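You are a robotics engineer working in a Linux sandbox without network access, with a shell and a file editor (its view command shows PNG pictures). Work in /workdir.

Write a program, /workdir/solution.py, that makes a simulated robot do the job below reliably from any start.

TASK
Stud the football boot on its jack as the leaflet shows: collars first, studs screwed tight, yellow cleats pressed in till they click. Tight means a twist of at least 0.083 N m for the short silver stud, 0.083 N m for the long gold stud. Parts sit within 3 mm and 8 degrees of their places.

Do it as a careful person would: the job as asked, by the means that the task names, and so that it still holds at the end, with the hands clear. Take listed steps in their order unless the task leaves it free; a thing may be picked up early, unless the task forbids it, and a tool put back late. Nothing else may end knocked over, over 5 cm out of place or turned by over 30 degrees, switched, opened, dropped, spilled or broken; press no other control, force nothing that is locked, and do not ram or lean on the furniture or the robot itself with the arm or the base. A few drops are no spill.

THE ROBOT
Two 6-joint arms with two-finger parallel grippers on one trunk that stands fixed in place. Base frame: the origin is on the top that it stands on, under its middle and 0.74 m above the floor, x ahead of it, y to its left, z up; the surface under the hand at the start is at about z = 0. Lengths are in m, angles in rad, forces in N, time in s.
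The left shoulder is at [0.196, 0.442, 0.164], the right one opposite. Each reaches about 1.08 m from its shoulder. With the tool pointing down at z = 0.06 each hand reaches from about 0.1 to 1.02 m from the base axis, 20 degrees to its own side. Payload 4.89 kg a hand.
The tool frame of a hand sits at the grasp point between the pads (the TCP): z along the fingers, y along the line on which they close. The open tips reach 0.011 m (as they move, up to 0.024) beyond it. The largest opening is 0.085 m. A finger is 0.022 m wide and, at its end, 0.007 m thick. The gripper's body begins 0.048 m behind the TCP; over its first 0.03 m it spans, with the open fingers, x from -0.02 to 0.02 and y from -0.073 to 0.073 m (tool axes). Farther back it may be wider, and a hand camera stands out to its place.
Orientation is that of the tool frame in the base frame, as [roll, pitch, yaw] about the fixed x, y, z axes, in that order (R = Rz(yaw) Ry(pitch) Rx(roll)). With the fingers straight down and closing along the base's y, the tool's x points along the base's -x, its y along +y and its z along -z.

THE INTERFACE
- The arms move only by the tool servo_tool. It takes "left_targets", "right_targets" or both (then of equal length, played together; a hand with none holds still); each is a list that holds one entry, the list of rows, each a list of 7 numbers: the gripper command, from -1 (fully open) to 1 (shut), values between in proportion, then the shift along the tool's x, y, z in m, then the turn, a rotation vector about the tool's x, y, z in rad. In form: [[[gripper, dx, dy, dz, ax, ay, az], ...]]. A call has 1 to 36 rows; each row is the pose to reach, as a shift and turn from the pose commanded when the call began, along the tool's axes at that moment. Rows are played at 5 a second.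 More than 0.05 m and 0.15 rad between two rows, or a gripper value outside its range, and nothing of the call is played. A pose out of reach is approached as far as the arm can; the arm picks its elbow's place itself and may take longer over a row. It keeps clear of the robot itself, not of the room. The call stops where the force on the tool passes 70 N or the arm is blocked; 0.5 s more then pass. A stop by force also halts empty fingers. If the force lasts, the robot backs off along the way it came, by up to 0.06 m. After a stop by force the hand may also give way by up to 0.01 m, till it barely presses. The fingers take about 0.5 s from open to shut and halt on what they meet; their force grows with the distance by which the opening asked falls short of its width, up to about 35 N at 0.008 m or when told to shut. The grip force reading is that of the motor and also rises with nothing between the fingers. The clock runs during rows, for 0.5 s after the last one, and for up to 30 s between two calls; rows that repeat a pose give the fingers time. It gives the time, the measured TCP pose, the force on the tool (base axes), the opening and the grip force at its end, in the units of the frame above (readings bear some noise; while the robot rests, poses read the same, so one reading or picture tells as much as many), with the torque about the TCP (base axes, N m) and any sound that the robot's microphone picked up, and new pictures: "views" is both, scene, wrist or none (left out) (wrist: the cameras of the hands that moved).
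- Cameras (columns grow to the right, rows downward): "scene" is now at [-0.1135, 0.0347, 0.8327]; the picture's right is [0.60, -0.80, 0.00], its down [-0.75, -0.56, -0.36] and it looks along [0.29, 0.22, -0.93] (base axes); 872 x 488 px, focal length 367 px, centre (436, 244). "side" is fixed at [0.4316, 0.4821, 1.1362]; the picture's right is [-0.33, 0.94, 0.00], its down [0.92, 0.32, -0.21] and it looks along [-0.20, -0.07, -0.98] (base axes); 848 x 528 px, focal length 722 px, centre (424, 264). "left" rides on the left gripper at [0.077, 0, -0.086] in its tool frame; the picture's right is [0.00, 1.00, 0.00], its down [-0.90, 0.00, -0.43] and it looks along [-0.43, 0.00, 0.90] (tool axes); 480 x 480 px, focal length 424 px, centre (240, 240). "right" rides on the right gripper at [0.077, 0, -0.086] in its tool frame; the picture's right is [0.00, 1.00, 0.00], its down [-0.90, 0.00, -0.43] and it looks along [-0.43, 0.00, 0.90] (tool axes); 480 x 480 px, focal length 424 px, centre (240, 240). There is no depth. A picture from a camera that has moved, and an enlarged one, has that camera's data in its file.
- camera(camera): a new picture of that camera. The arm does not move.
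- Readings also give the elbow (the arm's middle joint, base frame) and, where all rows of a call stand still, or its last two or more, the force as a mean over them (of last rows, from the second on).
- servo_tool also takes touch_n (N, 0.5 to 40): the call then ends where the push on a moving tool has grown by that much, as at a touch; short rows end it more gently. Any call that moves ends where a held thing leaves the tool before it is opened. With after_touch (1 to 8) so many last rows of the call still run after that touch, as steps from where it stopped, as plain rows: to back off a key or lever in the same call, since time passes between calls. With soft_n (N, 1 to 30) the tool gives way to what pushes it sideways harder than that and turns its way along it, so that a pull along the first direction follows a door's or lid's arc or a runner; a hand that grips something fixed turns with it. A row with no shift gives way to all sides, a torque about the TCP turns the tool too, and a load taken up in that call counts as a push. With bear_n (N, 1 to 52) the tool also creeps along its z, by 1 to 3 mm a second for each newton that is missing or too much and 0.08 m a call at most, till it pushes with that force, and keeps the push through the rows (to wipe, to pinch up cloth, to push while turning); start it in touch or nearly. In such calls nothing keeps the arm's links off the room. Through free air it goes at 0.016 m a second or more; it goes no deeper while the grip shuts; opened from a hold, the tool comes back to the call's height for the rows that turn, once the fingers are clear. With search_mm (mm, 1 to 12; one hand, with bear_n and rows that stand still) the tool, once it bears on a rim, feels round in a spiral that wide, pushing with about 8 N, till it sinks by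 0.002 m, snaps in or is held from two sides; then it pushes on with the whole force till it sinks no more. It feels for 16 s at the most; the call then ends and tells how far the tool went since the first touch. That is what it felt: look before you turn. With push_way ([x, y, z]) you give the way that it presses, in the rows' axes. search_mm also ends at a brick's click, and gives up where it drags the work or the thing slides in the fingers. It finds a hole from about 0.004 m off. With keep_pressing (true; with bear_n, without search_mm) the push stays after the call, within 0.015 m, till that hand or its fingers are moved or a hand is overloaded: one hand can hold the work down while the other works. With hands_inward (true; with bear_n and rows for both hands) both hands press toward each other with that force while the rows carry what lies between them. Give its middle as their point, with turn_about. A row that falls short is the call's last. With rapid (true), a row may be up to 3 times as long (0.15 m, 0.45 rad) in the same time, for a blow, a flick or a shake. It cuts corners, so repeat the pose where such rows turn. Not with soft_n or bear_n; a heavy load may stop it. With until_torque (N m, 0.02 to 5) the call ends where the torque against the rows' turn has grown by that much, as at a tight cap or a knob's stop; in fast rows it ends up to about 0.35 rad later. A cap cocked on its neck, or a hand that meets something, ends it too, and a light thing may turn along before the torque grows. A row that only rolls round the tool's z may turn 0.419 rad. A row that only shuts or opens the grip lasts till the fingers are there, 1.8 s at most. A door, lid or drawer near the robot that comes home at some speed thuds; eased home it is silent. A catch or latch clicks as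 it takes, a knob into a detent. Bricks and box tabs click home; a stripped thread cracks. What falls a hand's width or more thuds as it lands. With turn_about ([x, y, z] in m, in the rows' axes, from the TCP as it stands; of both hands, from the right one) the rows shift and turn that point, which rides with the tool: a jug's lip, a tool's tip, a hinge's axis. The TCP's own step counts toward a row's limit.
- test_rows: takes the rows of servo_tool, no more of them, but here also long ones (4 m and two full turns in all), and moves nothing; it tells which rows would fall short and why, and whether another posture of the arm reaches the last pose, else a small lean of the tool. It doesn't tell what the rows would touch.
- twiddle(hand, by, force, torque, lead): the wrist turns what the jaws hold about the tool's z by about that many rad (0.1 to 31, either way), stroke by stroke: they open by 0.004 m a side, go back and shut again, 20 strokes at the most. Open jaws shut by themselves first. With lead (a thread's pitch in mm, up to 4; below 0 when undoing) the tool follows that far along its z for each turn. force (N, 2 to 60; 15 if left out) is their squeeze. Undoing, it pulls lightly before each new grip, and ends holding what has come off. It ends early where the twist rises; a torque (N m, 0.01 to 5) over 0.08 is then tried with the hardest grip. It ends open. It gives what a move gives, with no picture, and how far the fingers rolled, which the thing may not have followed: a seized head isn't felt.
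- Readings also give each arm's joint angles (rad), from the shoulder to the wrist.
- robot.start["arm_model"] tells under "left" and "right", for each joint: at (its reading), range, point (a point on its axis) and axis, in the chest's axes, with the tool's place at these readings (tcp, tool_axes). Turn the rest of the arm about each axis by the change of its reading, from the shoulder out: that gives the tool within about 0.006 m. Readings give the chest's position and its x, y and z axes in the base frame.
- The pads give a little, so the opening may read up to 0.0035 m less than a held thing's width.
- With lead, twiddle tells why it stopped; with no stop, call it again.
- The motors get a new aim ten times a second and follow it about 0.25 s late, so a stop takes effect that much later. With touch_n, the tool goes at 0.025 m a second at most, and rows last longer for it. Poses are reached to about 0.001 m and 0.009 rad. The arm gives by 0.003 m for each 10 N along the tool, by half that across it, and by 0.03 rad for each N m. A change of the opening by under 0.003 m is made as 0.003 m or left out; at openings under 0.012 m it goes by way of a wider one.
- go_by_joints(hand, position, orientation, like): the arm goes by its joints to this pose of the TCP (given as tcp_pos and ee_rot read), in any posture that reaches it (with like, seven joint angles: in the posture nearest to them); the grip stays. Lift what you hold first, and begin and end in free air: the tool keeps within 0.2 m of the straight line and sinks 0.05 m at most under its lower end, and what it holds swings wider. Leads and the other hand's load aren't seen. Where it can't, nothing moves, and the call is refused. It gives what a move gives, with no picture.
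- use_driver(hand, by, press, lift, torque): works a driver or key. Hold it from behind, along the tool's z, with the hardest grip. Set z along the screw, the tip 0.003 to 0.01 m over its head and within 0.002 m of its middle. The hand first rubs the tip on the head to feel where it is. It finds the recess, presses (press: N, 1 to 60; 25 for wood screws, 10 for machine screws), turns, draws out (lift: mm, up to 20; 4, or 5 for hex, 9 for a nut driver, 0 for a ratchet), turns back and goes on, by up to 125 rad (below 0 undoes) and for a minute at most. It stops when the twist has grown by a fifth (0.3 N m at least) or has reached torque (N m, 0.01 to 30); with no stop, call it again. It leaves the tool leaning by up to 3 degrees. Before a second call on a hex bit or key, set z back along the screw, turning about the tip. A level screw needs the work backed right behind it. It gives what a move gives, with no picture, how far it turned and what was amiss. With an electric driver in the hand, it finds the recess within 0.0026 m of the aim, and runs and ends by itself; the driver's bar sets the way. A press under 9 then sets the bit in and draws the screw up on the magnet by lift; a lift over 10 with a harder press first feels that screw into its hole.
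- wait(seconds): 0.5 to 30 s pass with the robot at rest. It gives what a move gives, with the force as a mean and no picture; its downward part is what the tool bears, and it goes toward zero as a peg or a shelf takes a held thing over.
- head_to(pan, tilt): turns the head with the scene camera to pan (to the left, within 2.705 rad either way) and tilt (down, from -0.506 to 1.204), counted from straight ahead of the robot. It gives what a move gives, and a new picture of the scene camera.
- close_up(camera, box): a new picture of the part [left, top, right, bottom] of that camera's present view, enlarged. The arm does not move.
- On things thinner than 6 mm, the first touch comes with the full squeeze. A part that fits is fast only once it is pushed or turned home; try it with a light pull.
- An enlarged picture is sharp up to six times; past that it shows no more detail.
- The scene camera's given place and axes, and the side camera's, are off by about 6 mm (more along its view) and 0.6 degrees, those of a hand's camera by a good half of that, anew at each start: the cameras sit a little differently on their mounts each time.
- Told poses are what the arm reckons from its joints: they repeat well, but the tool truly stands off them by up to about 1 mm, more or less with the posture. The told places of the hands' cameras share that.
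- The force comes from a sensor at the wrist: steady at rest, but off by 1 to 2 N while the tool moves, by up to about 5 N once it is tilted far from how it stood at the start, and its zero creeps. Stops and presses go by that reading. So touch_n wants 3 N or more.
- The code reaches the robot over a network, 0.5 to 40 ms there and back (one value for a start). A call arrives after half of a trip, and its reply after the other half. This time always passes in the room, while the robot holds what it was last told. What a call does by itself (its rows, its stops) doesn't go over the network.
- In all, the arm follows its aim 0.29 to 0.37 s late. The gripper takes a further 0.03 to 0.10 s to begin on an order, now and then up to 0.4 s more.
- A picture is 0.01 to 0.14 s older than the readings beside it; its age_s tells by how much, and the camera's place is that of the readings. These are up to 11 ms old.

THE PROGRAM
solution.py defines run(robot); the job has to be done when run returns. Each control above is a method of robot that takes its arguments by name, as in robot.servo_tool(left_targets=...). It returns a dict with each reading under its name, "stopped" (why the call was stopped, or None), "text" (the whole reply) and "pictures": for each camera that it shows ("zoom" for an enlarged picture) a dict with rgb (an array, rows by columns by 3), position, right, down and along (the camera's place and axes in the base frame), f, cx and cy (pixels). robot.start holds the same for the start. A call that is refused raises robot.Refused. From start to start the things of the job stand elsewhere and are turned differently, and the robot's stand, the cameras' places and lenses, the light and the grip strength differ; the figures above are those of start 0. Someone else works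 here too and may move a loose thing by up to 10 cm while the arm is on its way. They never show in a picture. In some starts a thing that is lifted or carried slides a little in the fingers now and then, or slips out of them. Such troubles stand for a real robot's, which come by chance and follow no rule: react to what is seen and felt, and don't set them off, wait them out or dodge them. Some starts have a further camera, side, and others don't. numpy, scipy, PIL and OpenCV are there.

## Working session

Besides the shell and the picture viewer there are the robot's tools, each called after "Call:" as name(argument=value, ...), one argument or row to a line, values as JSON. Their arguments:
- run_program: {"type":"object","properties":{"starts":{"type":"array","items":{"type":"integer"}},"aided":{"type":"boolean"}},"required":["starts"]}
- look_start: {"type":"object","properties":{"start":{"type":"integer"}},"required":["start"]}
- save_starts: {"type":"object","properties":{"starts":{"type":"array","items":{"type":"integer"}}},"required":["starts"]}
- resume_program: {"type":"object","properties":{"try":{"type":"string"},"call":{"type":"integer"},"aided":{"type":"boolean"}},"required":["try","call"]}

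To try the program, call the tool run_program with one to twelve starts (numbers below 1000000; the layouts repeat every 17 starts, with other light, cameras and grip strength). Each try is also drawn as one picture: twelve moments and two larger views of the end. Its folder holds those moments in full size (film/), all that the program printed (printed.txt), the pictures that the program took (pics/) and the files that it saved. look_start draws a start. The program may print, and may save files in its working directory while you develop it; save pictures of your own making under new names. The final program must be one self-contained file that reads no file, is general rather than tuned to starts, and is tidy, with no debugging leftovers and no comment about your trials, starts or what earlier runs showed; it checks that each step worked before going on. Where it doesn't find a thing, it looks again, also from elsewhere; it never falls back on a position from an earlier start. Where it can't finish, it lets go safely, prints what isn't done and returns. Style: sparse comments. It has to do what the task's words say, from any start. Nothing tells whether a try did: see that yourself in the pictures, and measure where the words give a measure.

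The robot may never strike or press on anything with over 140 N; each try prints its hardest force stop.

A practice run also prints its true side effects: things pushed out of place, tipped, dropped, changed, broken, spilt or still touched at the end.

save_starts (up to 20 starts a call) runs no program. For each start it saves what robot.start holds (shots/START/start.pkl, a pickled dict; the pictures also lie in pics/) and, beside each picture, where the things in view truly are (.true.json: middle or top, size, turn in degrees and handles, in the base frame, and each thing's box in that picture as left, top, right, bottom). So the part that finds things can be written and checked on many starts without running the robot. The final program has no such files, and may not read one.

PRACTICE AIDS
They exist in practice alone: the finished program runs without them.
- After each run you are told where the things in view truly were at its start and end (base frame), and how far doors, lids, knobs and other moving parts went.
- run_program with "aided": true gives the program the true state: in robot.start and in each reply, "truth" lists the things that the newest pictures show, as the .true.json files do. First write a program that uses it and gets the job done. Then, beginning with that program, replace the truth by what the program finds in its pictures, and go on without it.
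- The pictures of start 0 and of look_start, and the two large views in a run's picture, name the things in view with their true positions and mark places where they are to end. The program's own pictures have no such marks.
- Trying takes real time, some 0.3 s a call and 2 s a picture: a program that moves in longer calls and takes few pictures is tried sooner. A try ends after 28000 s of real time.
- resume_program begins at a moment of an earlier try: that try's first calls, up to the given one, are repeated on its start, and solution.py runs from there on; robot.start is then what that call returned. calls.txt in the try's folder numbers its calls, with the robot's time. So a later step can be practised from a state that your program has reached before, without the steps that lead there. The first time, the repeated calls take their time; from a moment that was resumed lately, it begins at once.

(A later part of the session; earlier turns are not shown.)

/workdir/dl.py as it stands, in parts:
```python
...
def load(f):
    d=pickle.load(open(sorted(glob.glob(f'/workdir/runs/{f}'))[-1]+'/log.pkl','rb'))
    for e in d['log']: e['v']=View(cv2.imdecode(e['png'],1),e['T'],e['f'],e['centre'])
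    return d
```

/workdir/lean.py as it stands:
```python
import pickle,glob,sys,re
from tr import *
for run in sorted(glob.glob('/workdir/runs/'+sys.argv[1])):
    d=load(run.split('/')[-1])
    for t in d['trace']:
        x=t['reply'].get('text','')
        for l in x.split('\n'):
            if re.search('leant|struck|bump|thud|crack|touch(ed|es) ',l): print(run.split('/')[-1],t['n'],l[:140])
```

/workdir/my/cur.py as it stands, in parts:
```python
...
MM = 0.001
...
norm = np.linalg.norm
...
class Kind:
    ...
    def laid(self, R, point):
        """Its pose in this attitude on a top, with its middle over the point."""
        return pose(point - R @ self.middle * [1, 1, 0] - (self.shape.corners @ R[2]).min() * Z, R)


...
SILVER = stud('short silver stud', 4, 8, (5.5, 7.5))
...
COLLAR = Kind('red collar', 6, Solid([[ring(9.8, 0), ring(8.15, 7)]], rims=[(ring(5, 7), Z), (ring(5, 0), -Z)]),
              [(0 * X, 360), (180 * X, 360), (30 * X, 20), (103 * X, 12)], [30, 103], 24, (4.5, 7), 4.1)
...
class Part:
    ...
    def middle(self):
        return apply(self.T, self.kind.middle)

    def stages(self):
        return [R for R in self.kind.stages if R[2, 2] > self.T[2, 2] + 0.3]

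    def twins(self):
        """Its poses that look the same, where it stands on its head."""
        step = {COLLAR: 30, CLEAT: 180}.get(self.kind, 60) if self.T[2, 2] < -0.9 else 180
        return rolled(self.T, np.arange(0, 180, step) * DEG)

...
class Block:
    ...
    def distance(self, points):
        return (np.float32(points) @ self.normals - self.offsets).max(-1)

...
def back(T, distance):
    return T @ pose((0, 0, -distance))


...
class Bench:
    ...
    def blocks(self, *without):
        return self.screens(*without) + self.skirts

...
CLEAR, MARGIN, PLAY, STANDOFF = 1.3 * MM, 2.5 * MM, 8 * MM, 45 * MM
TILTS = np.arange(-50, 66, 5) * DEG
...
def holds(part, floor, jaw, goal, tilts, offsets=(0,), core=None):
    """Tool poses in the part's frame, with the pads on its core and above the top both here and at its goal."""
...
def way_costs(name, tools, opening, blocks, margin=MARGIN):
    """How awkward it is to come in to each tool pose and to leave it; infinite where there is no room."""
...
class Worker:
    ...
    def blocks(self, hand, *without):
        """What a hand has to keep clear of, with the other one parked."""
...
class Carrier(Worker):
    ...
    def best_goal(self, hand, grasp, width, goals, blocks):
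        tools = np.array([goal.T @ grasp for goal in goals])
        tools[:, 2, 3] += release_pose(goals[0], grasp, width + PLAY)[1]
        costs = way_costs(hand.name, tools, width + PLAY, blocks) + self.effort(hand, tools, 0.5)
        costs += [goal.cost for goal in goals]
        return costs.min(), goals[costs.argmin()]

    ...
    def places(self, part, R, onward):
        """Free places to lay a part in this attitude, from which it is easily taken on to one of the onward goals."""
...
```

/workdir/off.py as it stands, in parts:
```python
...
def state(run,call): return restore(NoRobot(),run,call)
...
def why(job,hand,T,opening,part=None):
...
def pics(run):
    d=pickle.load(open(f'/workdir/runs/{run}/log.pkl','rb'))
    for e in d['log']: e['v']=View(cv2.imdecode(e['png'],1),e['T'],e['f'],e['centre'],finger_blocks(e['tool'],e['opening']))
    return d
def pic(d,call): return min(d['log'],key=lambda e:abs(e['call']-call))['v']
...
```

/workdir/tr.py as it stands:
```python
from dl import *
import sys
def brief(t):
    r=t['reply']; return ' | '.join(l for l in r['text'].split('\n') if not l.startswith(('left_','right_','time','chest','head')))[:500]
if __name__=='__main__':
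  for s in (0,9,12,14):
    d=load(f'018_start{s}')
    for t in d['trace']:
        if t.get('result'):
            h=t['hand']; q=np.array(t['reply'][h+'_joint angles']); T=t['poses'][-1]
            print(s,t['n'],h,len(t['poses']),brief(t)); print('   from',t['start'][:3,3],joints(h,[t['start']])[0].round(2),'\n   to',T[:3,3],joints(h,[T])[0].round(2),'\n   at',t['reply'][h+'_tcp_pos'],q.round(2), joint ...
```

```bash
cd /workdir; cat > dg.py <<'E'
from off import *
job=state('034_start53',637)
b=job.bench
part=[p for p in b.parts if p.kind is SILVER and not p.seat][0]
goals=job.goals(b.stands,part)
g2=job.places(part,part.stages()[0],goals)
for T in part.twins():
  for jaw in part.kind.jaws:
    w=np.ptp(part.kind.shape.corners@jaw)
    for c,g in holds(Part(SILVER,T),0,jaw,g2[0],TILTS):
        tool=T@g; hand=job.hands[0]; bl=job.blocks(hand,part)
        print(round(c,1),tool[:3,2].round(2),tool[:3,0].round(2),way_costs(hand.name,np.array([tool]),w+PLAY,bl).round(1),why(job,hand,tool,w+PLAY,part),'|',why(job,hand,back(tool,STANDOFF),w+PLAY,part),'|',round(job.best_goal(hand,g,w,g2,bl)[0],1))
E
python3 dg.py | cut -c1-200
```

```text
1.8 [-0.08  0.64 -0.77] [-0.1   0.76  0.64] [inf] joint [0.3 0.1 2.9 3.2 0.9 1.8] | joint [ 0.2 -0.3  2.9  2.6  0.9  1.7] | inf
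1.8 [-0.09  0.7  -0.71] [-0.09  0.7   0.71] [inf] joint [0.3 0.2 2.9 3.3 0.8 1.8] | joint [ 0.1 -0.3  2.9  2.6  0.8  1.5] | 1.6
1.7 [-0.1   0.76 -0.64] [-0.08  0.64  0.77] [inf] joint [0.2 0.4 2.9 3.4 0.7 1.7] | joint [-0.  -0.3  2.9  2.5  0.7  1.3] | 1.8
1.6 [-0.1   0.81 -0.57] [-0.07  0.57  0.82] [inf] joint [0.1 0.5 3.  3.4 0.6 1.5] | joint [-0.1 -0.3  3.   2.4  0.7  1.2] | 1.8
1.4 [-0.11  0.86 -0.5 ] [-0.06  0.5   0.87] [inf] joint [0.  0.6 3.  3.5 0.5 1.4] | joint [-0.2 -0.2  3.   2.2  0.6  1. ] | 1.8
1.2 [-0.11  0.9  -0.42] [-0.05  0.42  0.91] [inf] joint [-0.   0.7  3.   3.4  0.5  1.2] | joint [-0.3 -0.1  3.   2.2  0.6  0.8] | 1.7
1.2 [-0.11  0.9  -0.42] [ 0.05 -0.42 -0.91] [inf] joint [-0.   0.7  3.   3.4  0.5 -1.9] | joint [-0.3 -0.1  3.   2.2  0.6 -2.4] | 1.6
1.4 [-0.11  0.86 -0.5 ] [ 0.06 -0.5  -0.87] [inf] joint [ 0.   0.6  3.   3.5  0.5 -1.7] | joint [-0.2 -0.2  3.   2.2  0.6 -2.2] | 1.8
1.6 [-0.1   0.81 -0.57] [ 0.07 -0.57 -0.82] [inf] joint [ 0.1  0.5  3.   3.4  0.6 -1.6] | joint [-0.1 -0.3  3.   2.4  0.7 -2. ] | 1.8
1.7 [-0.1   0.76 -0.64] [ 0.08 -0.64 -0.77] [inf] joint [ 0.2  0.4  2.9  3.4  0.7 -1.5] | joint [-0.  -0.3  2.9  2.5  0.7 -1.8] | 1.9
1.8 [-0.09  0.7  -0.71] [ 0.09 -0.7  -0.71] [inf] joint [ 0.3  0.2  2.9  3.3  0.8 -1.4] | joint [ 0.1 -0.3  2.9  2.6  0.8 -1.6] | 1.6
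1.8 [-0.08  0.64 -0.77] [ 0.1  -0.76 -0.64] [inf] joint [ 0.3  0.1  2.9  3.2  0.9 -1.3] | joint [ 0.2 -0.3  2.9  2.6  0.9 -1.5] | 1.6
1.7 [-0.07  0.57 -0.82] [ 0.1  -0.81 -0.57] [inf] joint [ 0.4  0.1  2.8  3.1  1.  -1.2] | joint [ 0.3 -0.3  2.8  2.7  1.  -1.4] | 2.1
1.6 [-0.06  0.5  -0.87] [ 0.11 -0.86 -0.5 ] [inf] table:b4:2 other6:b95:-23 | trunk3:b97:-10 other6:b95:-7 | inf
1.4 [-0.05  0.42 -0.91] [ 0.11 -0.9  -0.42] [inf] table:b4:2 other6:b95:-5 | other6:b95:-5 | inf
1.8 [ 0.51  0.39 -0.77] [0.61 0.46 0.64] [inf] joint [ 1.   0.5  2.8  3.9  1.8 -2.8] | joint [ 1.1  0.2  2.8  3.7  1.8 -2.8] | inf
1.8 [ 0.56  0.43 -0.71] [0.56 0.43 0.71] [inf] joint [ 1.1  0.6  2.8  4.2  1.9 -2.8] | joint [ 1.1  0.4  2.9  4.   1.9 -2.8] | 1.6
1.7 [ 0.61  0.46 -0.64] [0.51 0.39 0.77] [inf] joint [ 1.1  0.8  2.8  4.4  1.9 -2.8] | joint [ 1.2  0.6  2.9  4.3  2.  -2.8] | 1.8
1.6 [ 0.65  0.5  -0.57] [0.46 0.35 0.82] [inf] table:b0:2 trunk3:b97:-7 | joint [ 1.2  0.8  2.8  4.6  2.  -2.8] | 1.8
1.4 [ 0.69  0.52 -0.5 ] [0.4  0.3  0.87] [inf] joint [ 1.1  1.1  2.7  4.8  2.  -2.9] | joint [ 1.3  1.   2.8  4.8  2.1 -2.8] | 1.8
1.2 [ 0.72  0.55 -0.42] [0.34 0.26 0.91] [inf] joint [ 1.2  1.2  2.7  4.9  2.  -2.9] | joint [ 1.3  1.1  2.8  4.9  2.2 -2.8] | 1.7
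1.2 [ 0.72  0.55 -0.42] [-0.34 -0.26 -0.91] [inf] joint [1.2 1.2 2.7 4.9 2.  0.2] | joint [1.3 1.1 2.8 4.9 2.2 0.3] | 1.6
1.4 [ 0.69  0.52 -0.5 ] [-0.4  -0.3  -0.87] [inf] joint [1.1 1.1 2.7 4.8 2.  0.3] | joint [1.3 1.  2.8 4.8 2.1 0.3] | 1.8
1.6 [ 0.65  0.5  -0.57] [-0.46 -0.35 -0.82] [inf] table:b85:-12 trunk3:b97:-7 | joint [1.2 0.8 2.8 4.6 2.  0.4] | 1.8
1.7 [ 0.61  0.46 -0.64] [-0.51 -0.39 -0.77] [inf] joint [1.1 0.8 2.8 4.4 1.9 0.3] | joint [1.2 0.6 2.9 4.3 2.  0.4] | 1.9
1.8 [ 0.56  0.43 -0.71] [-0.56 -0.43 -0.71] [inf] joint [1.1 0.6 2.8 4.2 1.9 0.3] | joint [1.1 0.4 2.9 4.  1.9 0.4] | 1.6
1.8 [ 0.51  0.39 -0.77] [-0.61 -0.46 -0.64] [inf] joint [1.  0.5 2.8 3.9 1.8 0.3] | joint [1.1 0.2 2.8 3.7 1.8 0.3] | 1.6
1.7 [ 0.46  0.35 -0.82] [-0.65 -0.5  -0.57] [inf] table:b4:2 | joint [1.  0.1 2.8 3.5 1.8 0.3] | 2.1
1.6 [ 0.4   0.3  -0.87] [-0.69 -0.52 -0.5 ] [2.] table:b4:2 |  | inf
1.4 [ 0.34  0.26 -0.91] [-0.72 -0.55 -0.42] [1.3] table:b4:2 |  | inf
1.8 [ 0.59 -0.25 -0.77] [ 0.71 -0.3   0.64] [inf] table:b0:2 trunk1:b58:-9 trunk2:b91:-50 | trunk1:b57:-19 trunk2:b90:-58 | inf
1.8 [ 0.65 -0.27 -0.71] [ 0.65 -0.27  0.71] [inf] table:b0:2 trunk1:b88:-17 trunk2:b91:-58 | trunk0:b57:1 trunk1:b57:-21 trunk2:b92:-62 | 1.6
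1.7 [ 0.71 -0.3  -0.64] [ 0.59 -0.25  0.77] [inf] table:b0:2 trunk1:b88:-28 trunk2:b90:-63 | trunk0:b57:-7 trunk1:b58:-23 trunk2:b92:-64 own-1 | 1.8
1.6 [ 0.76 -0.32 -0.57] [ 0.53 -0.22  0.82] [inf] table:b0:2 trunk0:b88:-8 trunk1:b88:-39 trunk2:b92:-63 own-4 | trunk0:b58:-15 trunk1:b87:-29 trunk2:b89:-50 own-10 | 1.8
1.4 [ 0.8  -0.34 -0.5 ] [ 0.46 -0.19  0.87] [inf] table:b0:2 trunk0:b88:-22 trunk1:b88:-52 trunk2:b92:-64 own-13 | trunk0:b58:-30 trunk1:b87:-42 trunk2:b89:-49 own-19 | 1.8
1.2 [ 0.84 -0.35 -0.42] [ 0.39 -0.16  0.91] [inf] table:b0:2 trunk0:b88:-36 trunk1:b89:-57 trunk2:b92:-56 own-22 | trunk0:b58:-34 trunk1:b87:-52 trunk2:b96:-47 own-27 | 1.7
1.2 [ 0.84 -0.35 -0.42] [-0.39  0.16 -0.91] [inf] table:b85:-36 trunk0:b88:-36 trunk1:b89:-57 trunk2:b92:-56 | table:b85:-17 trunk0:b86:-38 trunk1:b87:-52 trunk2:b96:-47 | 1.6
1.4 [ 0.8  -0.34 -0.5 ] [-0.46  0.19 -0.87] [inf] table:b85:-24 trunk0:b88:-22 trunk1:b88:-52 trunk2:b92:-64 | table:b85:-1 trunk0:b85:-45 trunk1:b87:-42 trunk2:b89:-49 | 1.8
1.6 [ 0.76 -0.32 -0.57] [-0.53  0.22 -0.82] [inf] table:b85:-12 trunk0:b85:-14 trunk1:b88:-39 trunk2:b92:-63 | trunk0:b85:-43 trunk1:b87:-29 trunk2:b89:-50 | 1.8
1.7 [ 0.71 -0.3  -0.64] [-0.59  0.25 -0.77] [inf] table:b85:0 trunk0:b85:-14 trunk1:b88:-28 trunk2:b90:-63 | trunk0:b85:-42 trunk1:b86:-28 trunk2:b92:-64 | 1.9
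1.8 [ 0.65 -0.27 -0.71] [-0.65  0.27 -0.71] [inf] table:b4:2 trunk0:b85:-12 trunk1:b88:-17 trunk2:b91:-58 | trunk0:b85:-36 trunk1:b86:-26 trunk2:b92:-62 | 1.6
1.8 [ 0.59 -0.25 -0.77] [-0.71  0.3  -0.64] [inf] table:b4:2 trunk0:b85:-11 trunk1:b86:-17 trunk2:b91:-50 | trunk0:b85:-21 trunk1:b85:-31 trunk2:b90:-58 | 1.6
1.7 [ 0.53 -0.22 -0.82] [-0.76  0.32 -0.57] [inf] table:b4:2 trunk0:b85:-7 trunk1:b86:-11 trunk2:b91:-32 | trunk0:b85:-8 trunk1:b85:-36 trunk2:b91:-49 | 2.1
1.6 [ 0.46 -0.19 -0.87] [-0.8   0.34 -0.5 ] [inf] table:b4:2 trunk0:b85:-3 trunk1:b85:-18 trunk2:b91:-14 | trunk1:b85:-23 trunk2:b91:-28 | inf
1.4 [ 0.39 -0.16 -0.91] [-0.84  0.35 -0.42] [inf] table:b4:2 trunk0:b85:2 trunk1:b85:-25 | trunk1:b85:-11 trunk2:b91:-7 | inf
```

```bash
cd /workdir; grep -v -E "probe|hold |^[0-9]+ seat" runs/034_start63/notes.txt | grep -n -B14 -A22 "fingers missed" | cut -c1-140 | head -70; echo; grep -B6 -A6 "fell short" runs/034_start61/notes.txt | cut -c1-140; python3 lean.py '034*' | head -20
```

```text
108-297 DROP short silver stud [251.9,-160.,95.7]
109-298 TROUBLE dropped on purpose
110-298 STATE  t 622.20
111-300 found short s [245.8,-155.4,22.5] lean 90.00 False
112-300 STATE  t 624.50
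113-300 --- short silver stud [245.8,-155.4,22.5] direct 0
114-304 recheck short s [70.,26.,-1.,3.] [0.3,0.1,-0.] 0.26
115-307 pick left cost 4.95 tilt 60.00 w 15.00 14.90 [-1.9,1.1,0.5]
116-314 put lift 6.44 [-0.4,-0.2,-0.3] [0.3,-0.4,0.5] tilt -29.60 [234.4,-39.9,16.3]
117-317 recheck short s [70.,23.,-2.,2.] [-0.7,0.8,-0.] 0.69
118-317 STATE  t 663.10
119-317 --- short silver stud [272.4,-182.9,6.5] relay 0
120-319 recheck short s [70.,27.,-2.,4.] [0.,-0.1,-0.] 0.29
121-322 pick left cost 5.51 tilt -4.92 w 14.77 0.00 [-2.9,2.4,15.6]
122:322 TROUBLE the fingers missed a short silver stud
123-323 STATE  t 679.70
124-325 found short s [268.3,-183.8,6.5] lean 90.00 False
125-325 STATE  t 684.20
126-325 --- short silver stud [198.,-111.2,6.5] relay 0
127-328 recheck short s [82.,34.,-2.,5.] [-0.1,0.3,0.] 0.02
128-331 pick left cost 4.85 tilt 4.92 w 21.42 11.20 [-7.6,-0.5,1.6]
129-335 put lift 0.00 [-0.1,0.2,0.2] [-1.1,0.3,0.7] tilt 5.50 [229.,-111.4,22.5]
130-337 STATE  t 713.80
131-339 found short s [224.1,-109.5,22.5] lean 90.00 False
132-339 STATE  t 716.20
133-339 --- short silver stud [268.3,-183.8,6.5] relay 0
134-342 recheck short s [65.,23.,-1.,5.] [0.3,0.,0.] 0.38
135-345 pick left cost 5.34 tilt 9.85 w 14.77 12.80 [-0.3,1.,0.8]
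136-349 put lift 0.00 [0.1,-0.2,0.7] [-0.3,0.2,0.5] tilt 9.91 [144.1,-155.,6.5]
137-351 STATE  t 744.30
138-353 found short s [146.6,-155.7,6.5] lean 90.00 False
139-353 STATE  t 746.50
140-353 --- short silver stud [146.6,-155.7,6.5] direct 0
141-358 recheck short s [69.,31.,1.,8.] [-0.2,-0.,0.] 0.47
142-361 pick right cost 4.56 tilt 60.00 w 15.00 14.90 [-0.3,-0.2,2.3]
143-368 put lift 6.60 [-0.3,0.2,0.8] [1.5,0.3,0.2] tilt -28.93 [234.5,-140.,15.4]
144-371 recheck short s [75.,19.,-0.,4.] [0.,1.,0.] 0.18
--
208-523 TROUBLE stopped in row 3 (left hand): the held thing left the tool; the commanded pose is now the 
209-524 STATE  t 1134.40
210-526 found red col [305.8,287.3,9.] lean 99.73 False
211-526 STATE  t 1137.10
212-526 --- red collar [305.8,287.3,9.] relay 1
213-529 recheck red col [86.,24.,56.,34.] [0.2,0.1,-0.] 3.86
214-532 pick left cost 5.10 tilt 37.73 w 17.65 7.20 [0.8,0.,1.2]
215-536 put lift 0.00 [0.4,0.3,0.5] [-1.7,0.9,1.1] tilt 34.97 [358.4,-22.4,25.7]
216-538 STATE  t 1178.70
217-540 found red col [356.4,-25.2,25.] lean 99.41 False
218-540 STATE  t 1181.00
219-540 --- red collar [356.4,-25.2,25.] relay 1
220-543 recheck red col [93.,20.,54.,30.] [-0.9,-0.6,-0.] 1.73
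221-546 pick left cost 3.94 tilt -40.64 w 19.60 0.00 [-0.6,-1.2,-0.5]
222:546 TROUBLE the fingers missed a red collar
223-547 STATE  t 1201.20
224-552 STATE  t 1209.40
225-565 resync 2.42
226-574 found red col [420.2,91.,3.5] lean 0.18 False
227-574 searched 0
228-574 STATE  t 1247.50
229-574 --- red collar [420.2,91.,3.5] relay 0
230-574 TROUBLE a red collar is out of reach
231-574 STATE  t 1247.50
232-575 found red col [420.1,90.9,3.5] lean 0.29 False
233-575 STATE  t 1247.50
234-575 --- red collar [420.1,90.9,3.5] relay 0
235-575 TROUBLE a red collar is out of reach
236-575 STATE  t 1247.50
237-576 found red col [420.1,90.9,3.5] lean 0.29 False
238-576 STATE  t 1247.50
239-576 --- red collar [420.1,90.9,3.5] relay 0

571 resync 1.20
591 searched 1
591 STATE  t 1307.50
591 --- red collar [143.4,369.,3.5] relay 2
594 recheck red col [88.,22.,91.,52.] [0.4,-0.7,-0.] 4.84
597 pick left cost 6.76 tilt 65.42 w 19.60 19.60 [-2.8,0.8,-0.4]
598 TROUBLE the arm fell short or met something
598 STATE  t 1333.70
600 resync 1.39
602 put lift 0.43 [-0.7,0.2,12.7] [-2.4,0.7,0.4] tilt 65.49 [458.9,123.5,23.1]
604 STATE  t 1346.90
606 found red col [443.4,122.8,25.] lean 99.54 False
606 STATE  t 1349.40Traceback (most recent call last):
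  File "/workdir/lean.py", line 4, in <module>
    d=load(run.split('/')[-1])
  File "/workdir/dl.py", line 29, in load
    d=pickle.load(open(sorted(glob.glob(f'/workdir/runs/{f}'))[-1]+'/log.pkl','rb'))
                  ~~~~^^^^^^^^^^^^^^^^^^^^^^^^^^^^^^^^^^^^^^^^^^^^^^^^^^^^^^^^^^^^^
FileNotFoundError: [Errno 2] No such file or directory: '/workdir/runs/034_start53/log.pkl'
```

```bash
cd /workdir; python3 lean.py '034_start6*' | cut -c1-250| head -20;  python3 lean.py '034_start5[4-9]' | cut -c1-250| head -20; cat > dg.py <<'E'
from off import *
job=state('034_start63',574)
b=job.bench
part=[p for p in b.parts if p.kind is COLLAR and norm(p.middle()[:2]-[.42,.091])<.005][0]
for o in b.others[:3]: print('other',(o.low/MM).round(0),(o.high/MM).round(0), o.distance(part.middle())/MM)
for o in b.fixtures: 
    if o.distance(part.middle())<.06: print('fix',(o.low/MM).round(0),(o.high/MM).round(0), o.distance(part.middle())/MM)
d=pics('034_start63')
ims=[pic(d,c).rgb for c in (574,543)]+[e['v'].rgb for e in d['log'] if e['box'] is None and 552<e['call']<574][:4]
W=np.zeros((800,1200,3),np.uint8)
for i,m in enumerate(ims): W[i//3*400:i//3*400+400,i%3*400:i%3*400+400]=cv2.resize(m,(400,400))
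cv2.imwrite('my/a.png',W[...,::-1])
E
python3 dg.py
```

```text
034_start60 430 heard: thud
034_start60 449 heard: thud
034_start61 332 heard: thud
034_start61 456 heard: thud
034_start62 401 heard: thud
034_start62 418 heard: thud, thud
034_start62 1119 heard: thud
034_start62 1729 heard: thud
034_start62 1772 heard: thud
034_start63 494 heard: thud
034_start63 1103 heard: thud
034_start65 477 heard: thud
034_start65 591 heard: thud
034_start65 654 heard: thud
034_start65 969 heard: thud
034_start65 1026 heard: thud
034_start65 1527 heard: thud
034_start55 573 heard: thud
034_start55 637 heard: thud
034_start56 537 heard: thud
034_start56 1202 heard: thud
034_start57 362 heard: thud
034_start57 506 heard: thud
034_start59 422 heard: thud
034_start59 622 heard: thudTraceback (most recent call last):
  File "/workdir/dg.py", line 4, in <module>
    part=[p for p in b.parts if p.kind is COLLAR and norm(p.middle()[:2]-[.42,.091])<.005][0]
         ~~~~~~~~~~~~~~~~~~~~~~~~~~~~~~~~~~~~~~~~~~~~~~~~~~~~~~~~~~~~~~~~~~~~~~~~~~~~~~~~~^^^
IndexError: list index out of range
```

View /workdir/my/a.png

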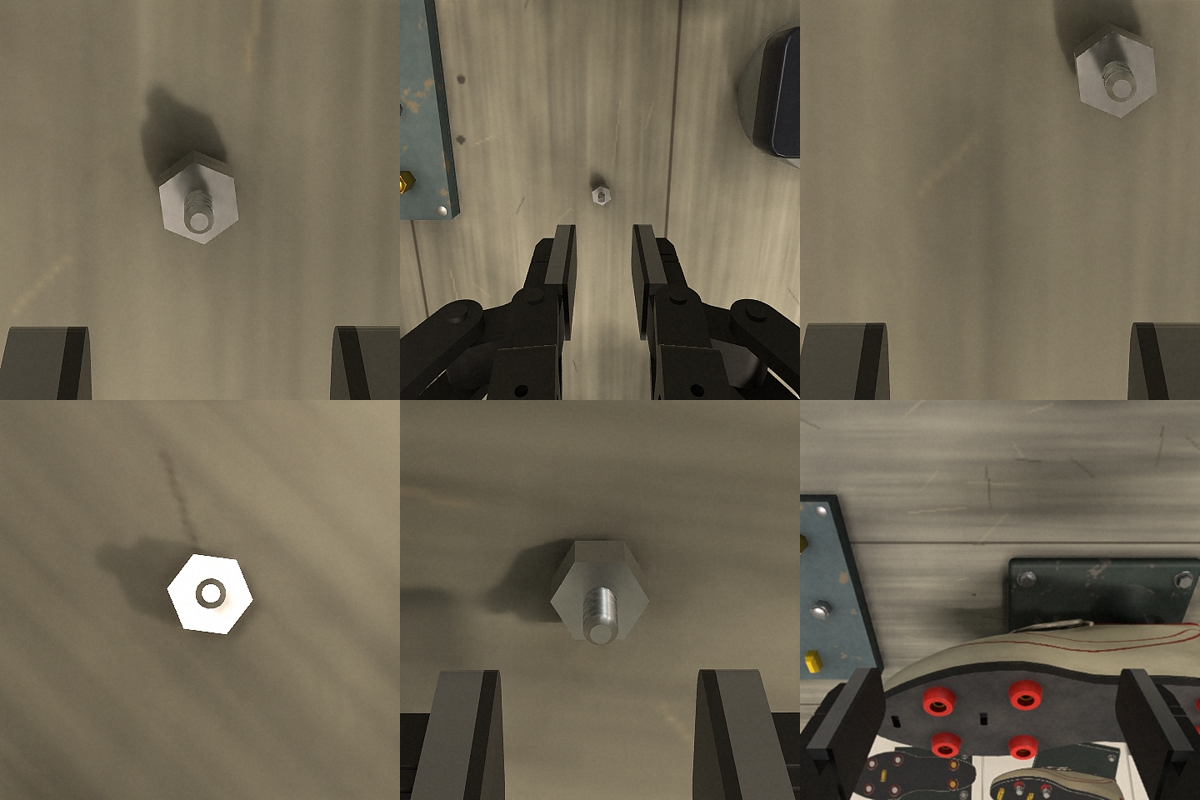

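```bash
cd /workdir; cat > dg.py <<'E'
from off import *
job=state('034_start63',552)
b=job.bench
part=Part(COLLAR,COLLAR.laid(np.eye(3),np.array([.4202,.091,0])))
for o in b.others[:3]: print('other',(o.low/MM).round(0),(o.high/MM).round(0), o.distance(part.middle())/MM)
for o in b.fixtures: 
    if o.distance(part.middle())<.06: print('fix',(o.low/MM).round(0),(o.high/MM).round(0), o.distance(part.middle())/MM)
d=pics('034_start63')
ims=[pic(d,c).rgb for c in (574,543)]+[e['v'].rgb for e in d['log'] if e['box'] is None and 552<e['call']<574][2:6]
W=np.zeros((800,1200,3),np.uint8)
for i,m in enumerate(ims): W[i//3*400:i//3*400+400,i%3*400:i%3*400+400]=cv2.resize(m,(400,400))
cv2.imwrite('my/a.png',W[...,::-1])
d=pickle.load(open('runs/034_start61/log.pkl','rb'))
for t in d['trace'][596:599]: print(t['n'],t['reply']['text'][-300:])
E
python3 dg.py
```

```text
other [ 436. -584.   -3.] [ 636. -363.  268.] 453.9869
other [425. -67.  -3.] [631. 372. 268.] 9.781897
other [  636. -1500.     0.] [ 936. 1500. 1500.] 215.77673
597 0.0
right_joint angles: [-1.082, -0.148, 0.0, 1.25, 1.105, 1.574, -0.581]
right_elbow: [0.037, -0.361, 0.5839]
left joints allow a turn about the tool's z of: [0.0, -1.047]
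chest position: [0.0, 0.0, 0.1641]
chest axes: [[1.0, 0.0, 0.0], [0.0, 1.0, 0.0], [0.0, 0.0, 1.0]]
head pan, tilt: [0.764, 1.1]
598 0.0
right_joint angles: [-1.082, -0.148, 0.0, 1.25, 1.105, 1.574, -0.581]
right_elbow: [0.037, -0.361, 0.5839]
left joints allow a turn about the tool's z of: [0.0, -0.873]
chest position: [0.0, 0.0, 0.1641]
chest axes: [[1.0, 0.0, 0.0], [0.0, 1.0, 0.0], [0.0, 0.0, 1.0]]
head pan, tilt: [0.764, 1.1]
599 _joint angles: [-1.082, -0.148, 0.0, 1.25, 1.105, 1.574, -0.581]
right_elbow: [0.037, -0.361, 0.5839]
left joints allow a turn about the tool's z of: [2.793, -3.142]
chest position: [0.0, 0.0, 0.1641]
chest axes: [[1.0, -0.0001, 0.0], [0.0001, 1.0, 0.0], [0.0, 0.0, 1.0]]
head pan, tilt: [0.764, 1.1]
```

View /workdir/my/a.png

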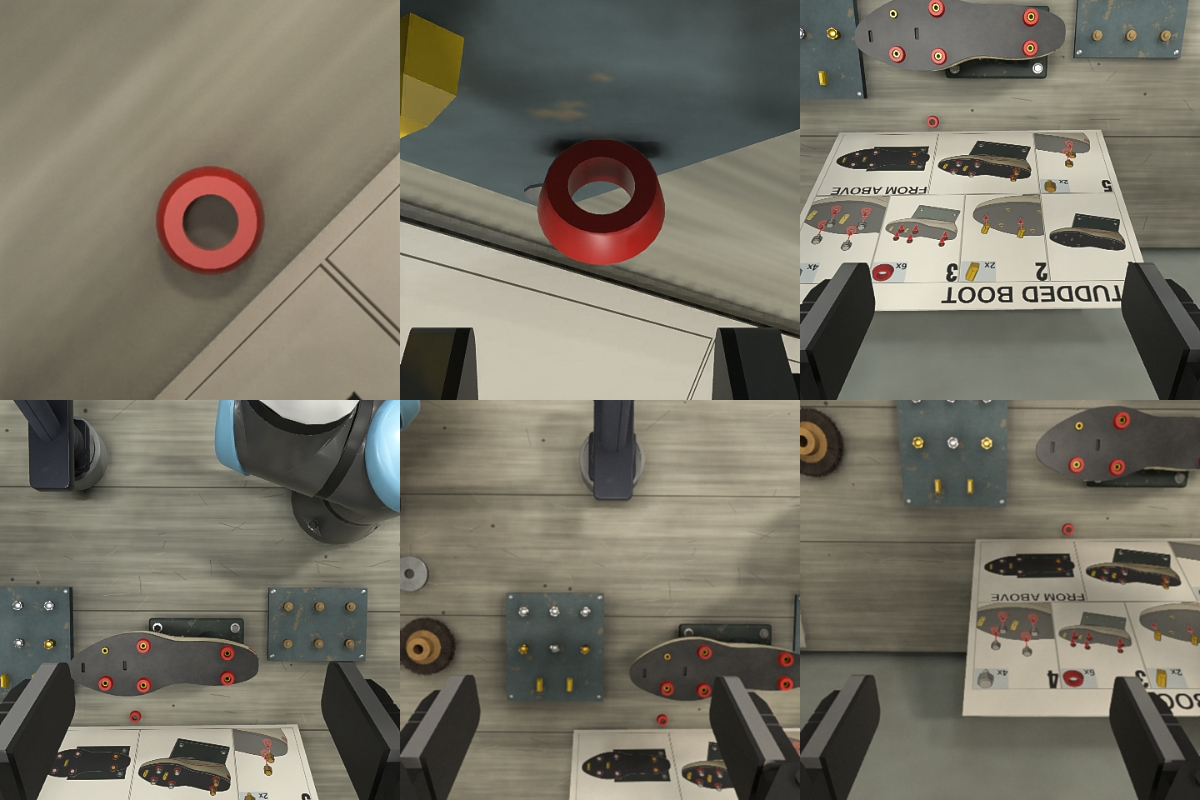

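```bash
cd /workdir; grep -E "pressed|screwed" runs/034_start59/notes.txt | cut -c1-120; grep -B8 -A10 "does not go into" runs/034_start59/notes.txt | cut -c1-130; for s in 61 62; do grep -B4 "fingers met" runs/034_start$s/notes.txt | grep -v STATE| cut -c1-130; done
```

```text
874 screwed [146.7,126.7,120.] 38.51 -275.00 55.00
1005 screwed [136.7,116.7,130.] 37.86 -85.00 245.00
1138 screwed [130.,136.7,133.3] 37.83 -185.00 140.00
1272 screwed [136.7,130.,140.] 37.87 -95.00 230.00
1404 screwed [120.,136.7,120.] 37.88 -105.00 225.00
1540 screwed [133.3,146.7,136.7] 37.89 -105.00 225.00
1570 pressed True [-0.2,0.2,-0.1] [-5.2,-3.6,23.7]
1599 pressed True [0.5,0.8,-0.4] [-5.4,-3.,22.6]
529 probe [0.,-2.6,0.] 7.45 [-0.9,0.3,2.8]
533 probe [-0.,2.6,0.] 6.72 [-0.9,0.2,3.1]
537 probe [-1.3,-1.3,0.] 7.52 [-0.2,0.3,3.]
541 probe [1.3,1.3,0.] 6.43 [-0.4,0.7,3.]
545 probe [1.3,-1.3,0.] 7.09 [-0.,0.2,3.1]
549 probe [-1.3,1.3,0.] 6.59 [-0.6,0.5,2.9]
553 probe [0.,-3.9,0.] 6.92 [-0.9,0.2,3.]
557 probe [-0.,3.9,0.] 7.55 [-0.8,0.4,3.1]
558 TROUBLE a part does not go into its seat
558 STATE  t 1115.80
561 put lift 0.00 [-0.3,0.4,0.1] [2.1,-0.3,0.1] tilt 38.58 [346.2,441.8,12.9]
563 STATE  t 1128.60
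565 found red col [347.8,442.6,15.8] lean 33.74 False
565 STATE  t 1130.90
565 --- red collar [347.8,442.6,15.8] direct 0
568 recheck red col [89.,30.,81.,46.] [0.1,-0.3,0.] 1.42
571 pick left cost 3.49 tilt 43.95 w 19.60 18.50 [2.9,-0.2,0.1]
574 hold 0.86 [0.1,-0.1,0.1] [0.6,-0.3,0.2] 18.50
574 seat 0.96 [0.1,-0.7,-0.2]
610 found red col [443.7,122.7,25.] lean 99.30 False
610 --- red collar [443.7,122.7,25.] relay 1
613 recheck red col [91.,22.,79.,48.] [0.2,-0.3,0.] 0.19
615 TROUBLE the fingers met something
616 --- red collar [443.9,122.5,25.] relay 1
619 recheck red col [72.,11.,51.,39.] [-0.2,-0.5,-0.] 11.15
621 TROUBLE the fingers met something
429 --- red collar [379.7,579.3,11.5] direct 0
432 recheck red col [92.,31.,76.,42.] [0.3,0.2,0.] 1.84
434 TROUBLE the fingers met something
435 --- red collar [380.,579.5,11.5] direct 0
437 recheck red col [92.,28.,72.,40.] [-0.,0.1,0.] 1.41
439 TROUBLE the fingers met something
440 --- red collar [379.9,579.6,11.5] direct 0
442 recheck red col [90.,27.,76.,43.] [-0.2,0.3,0.] 1.17
444 TROUBLE the fingers met something
```

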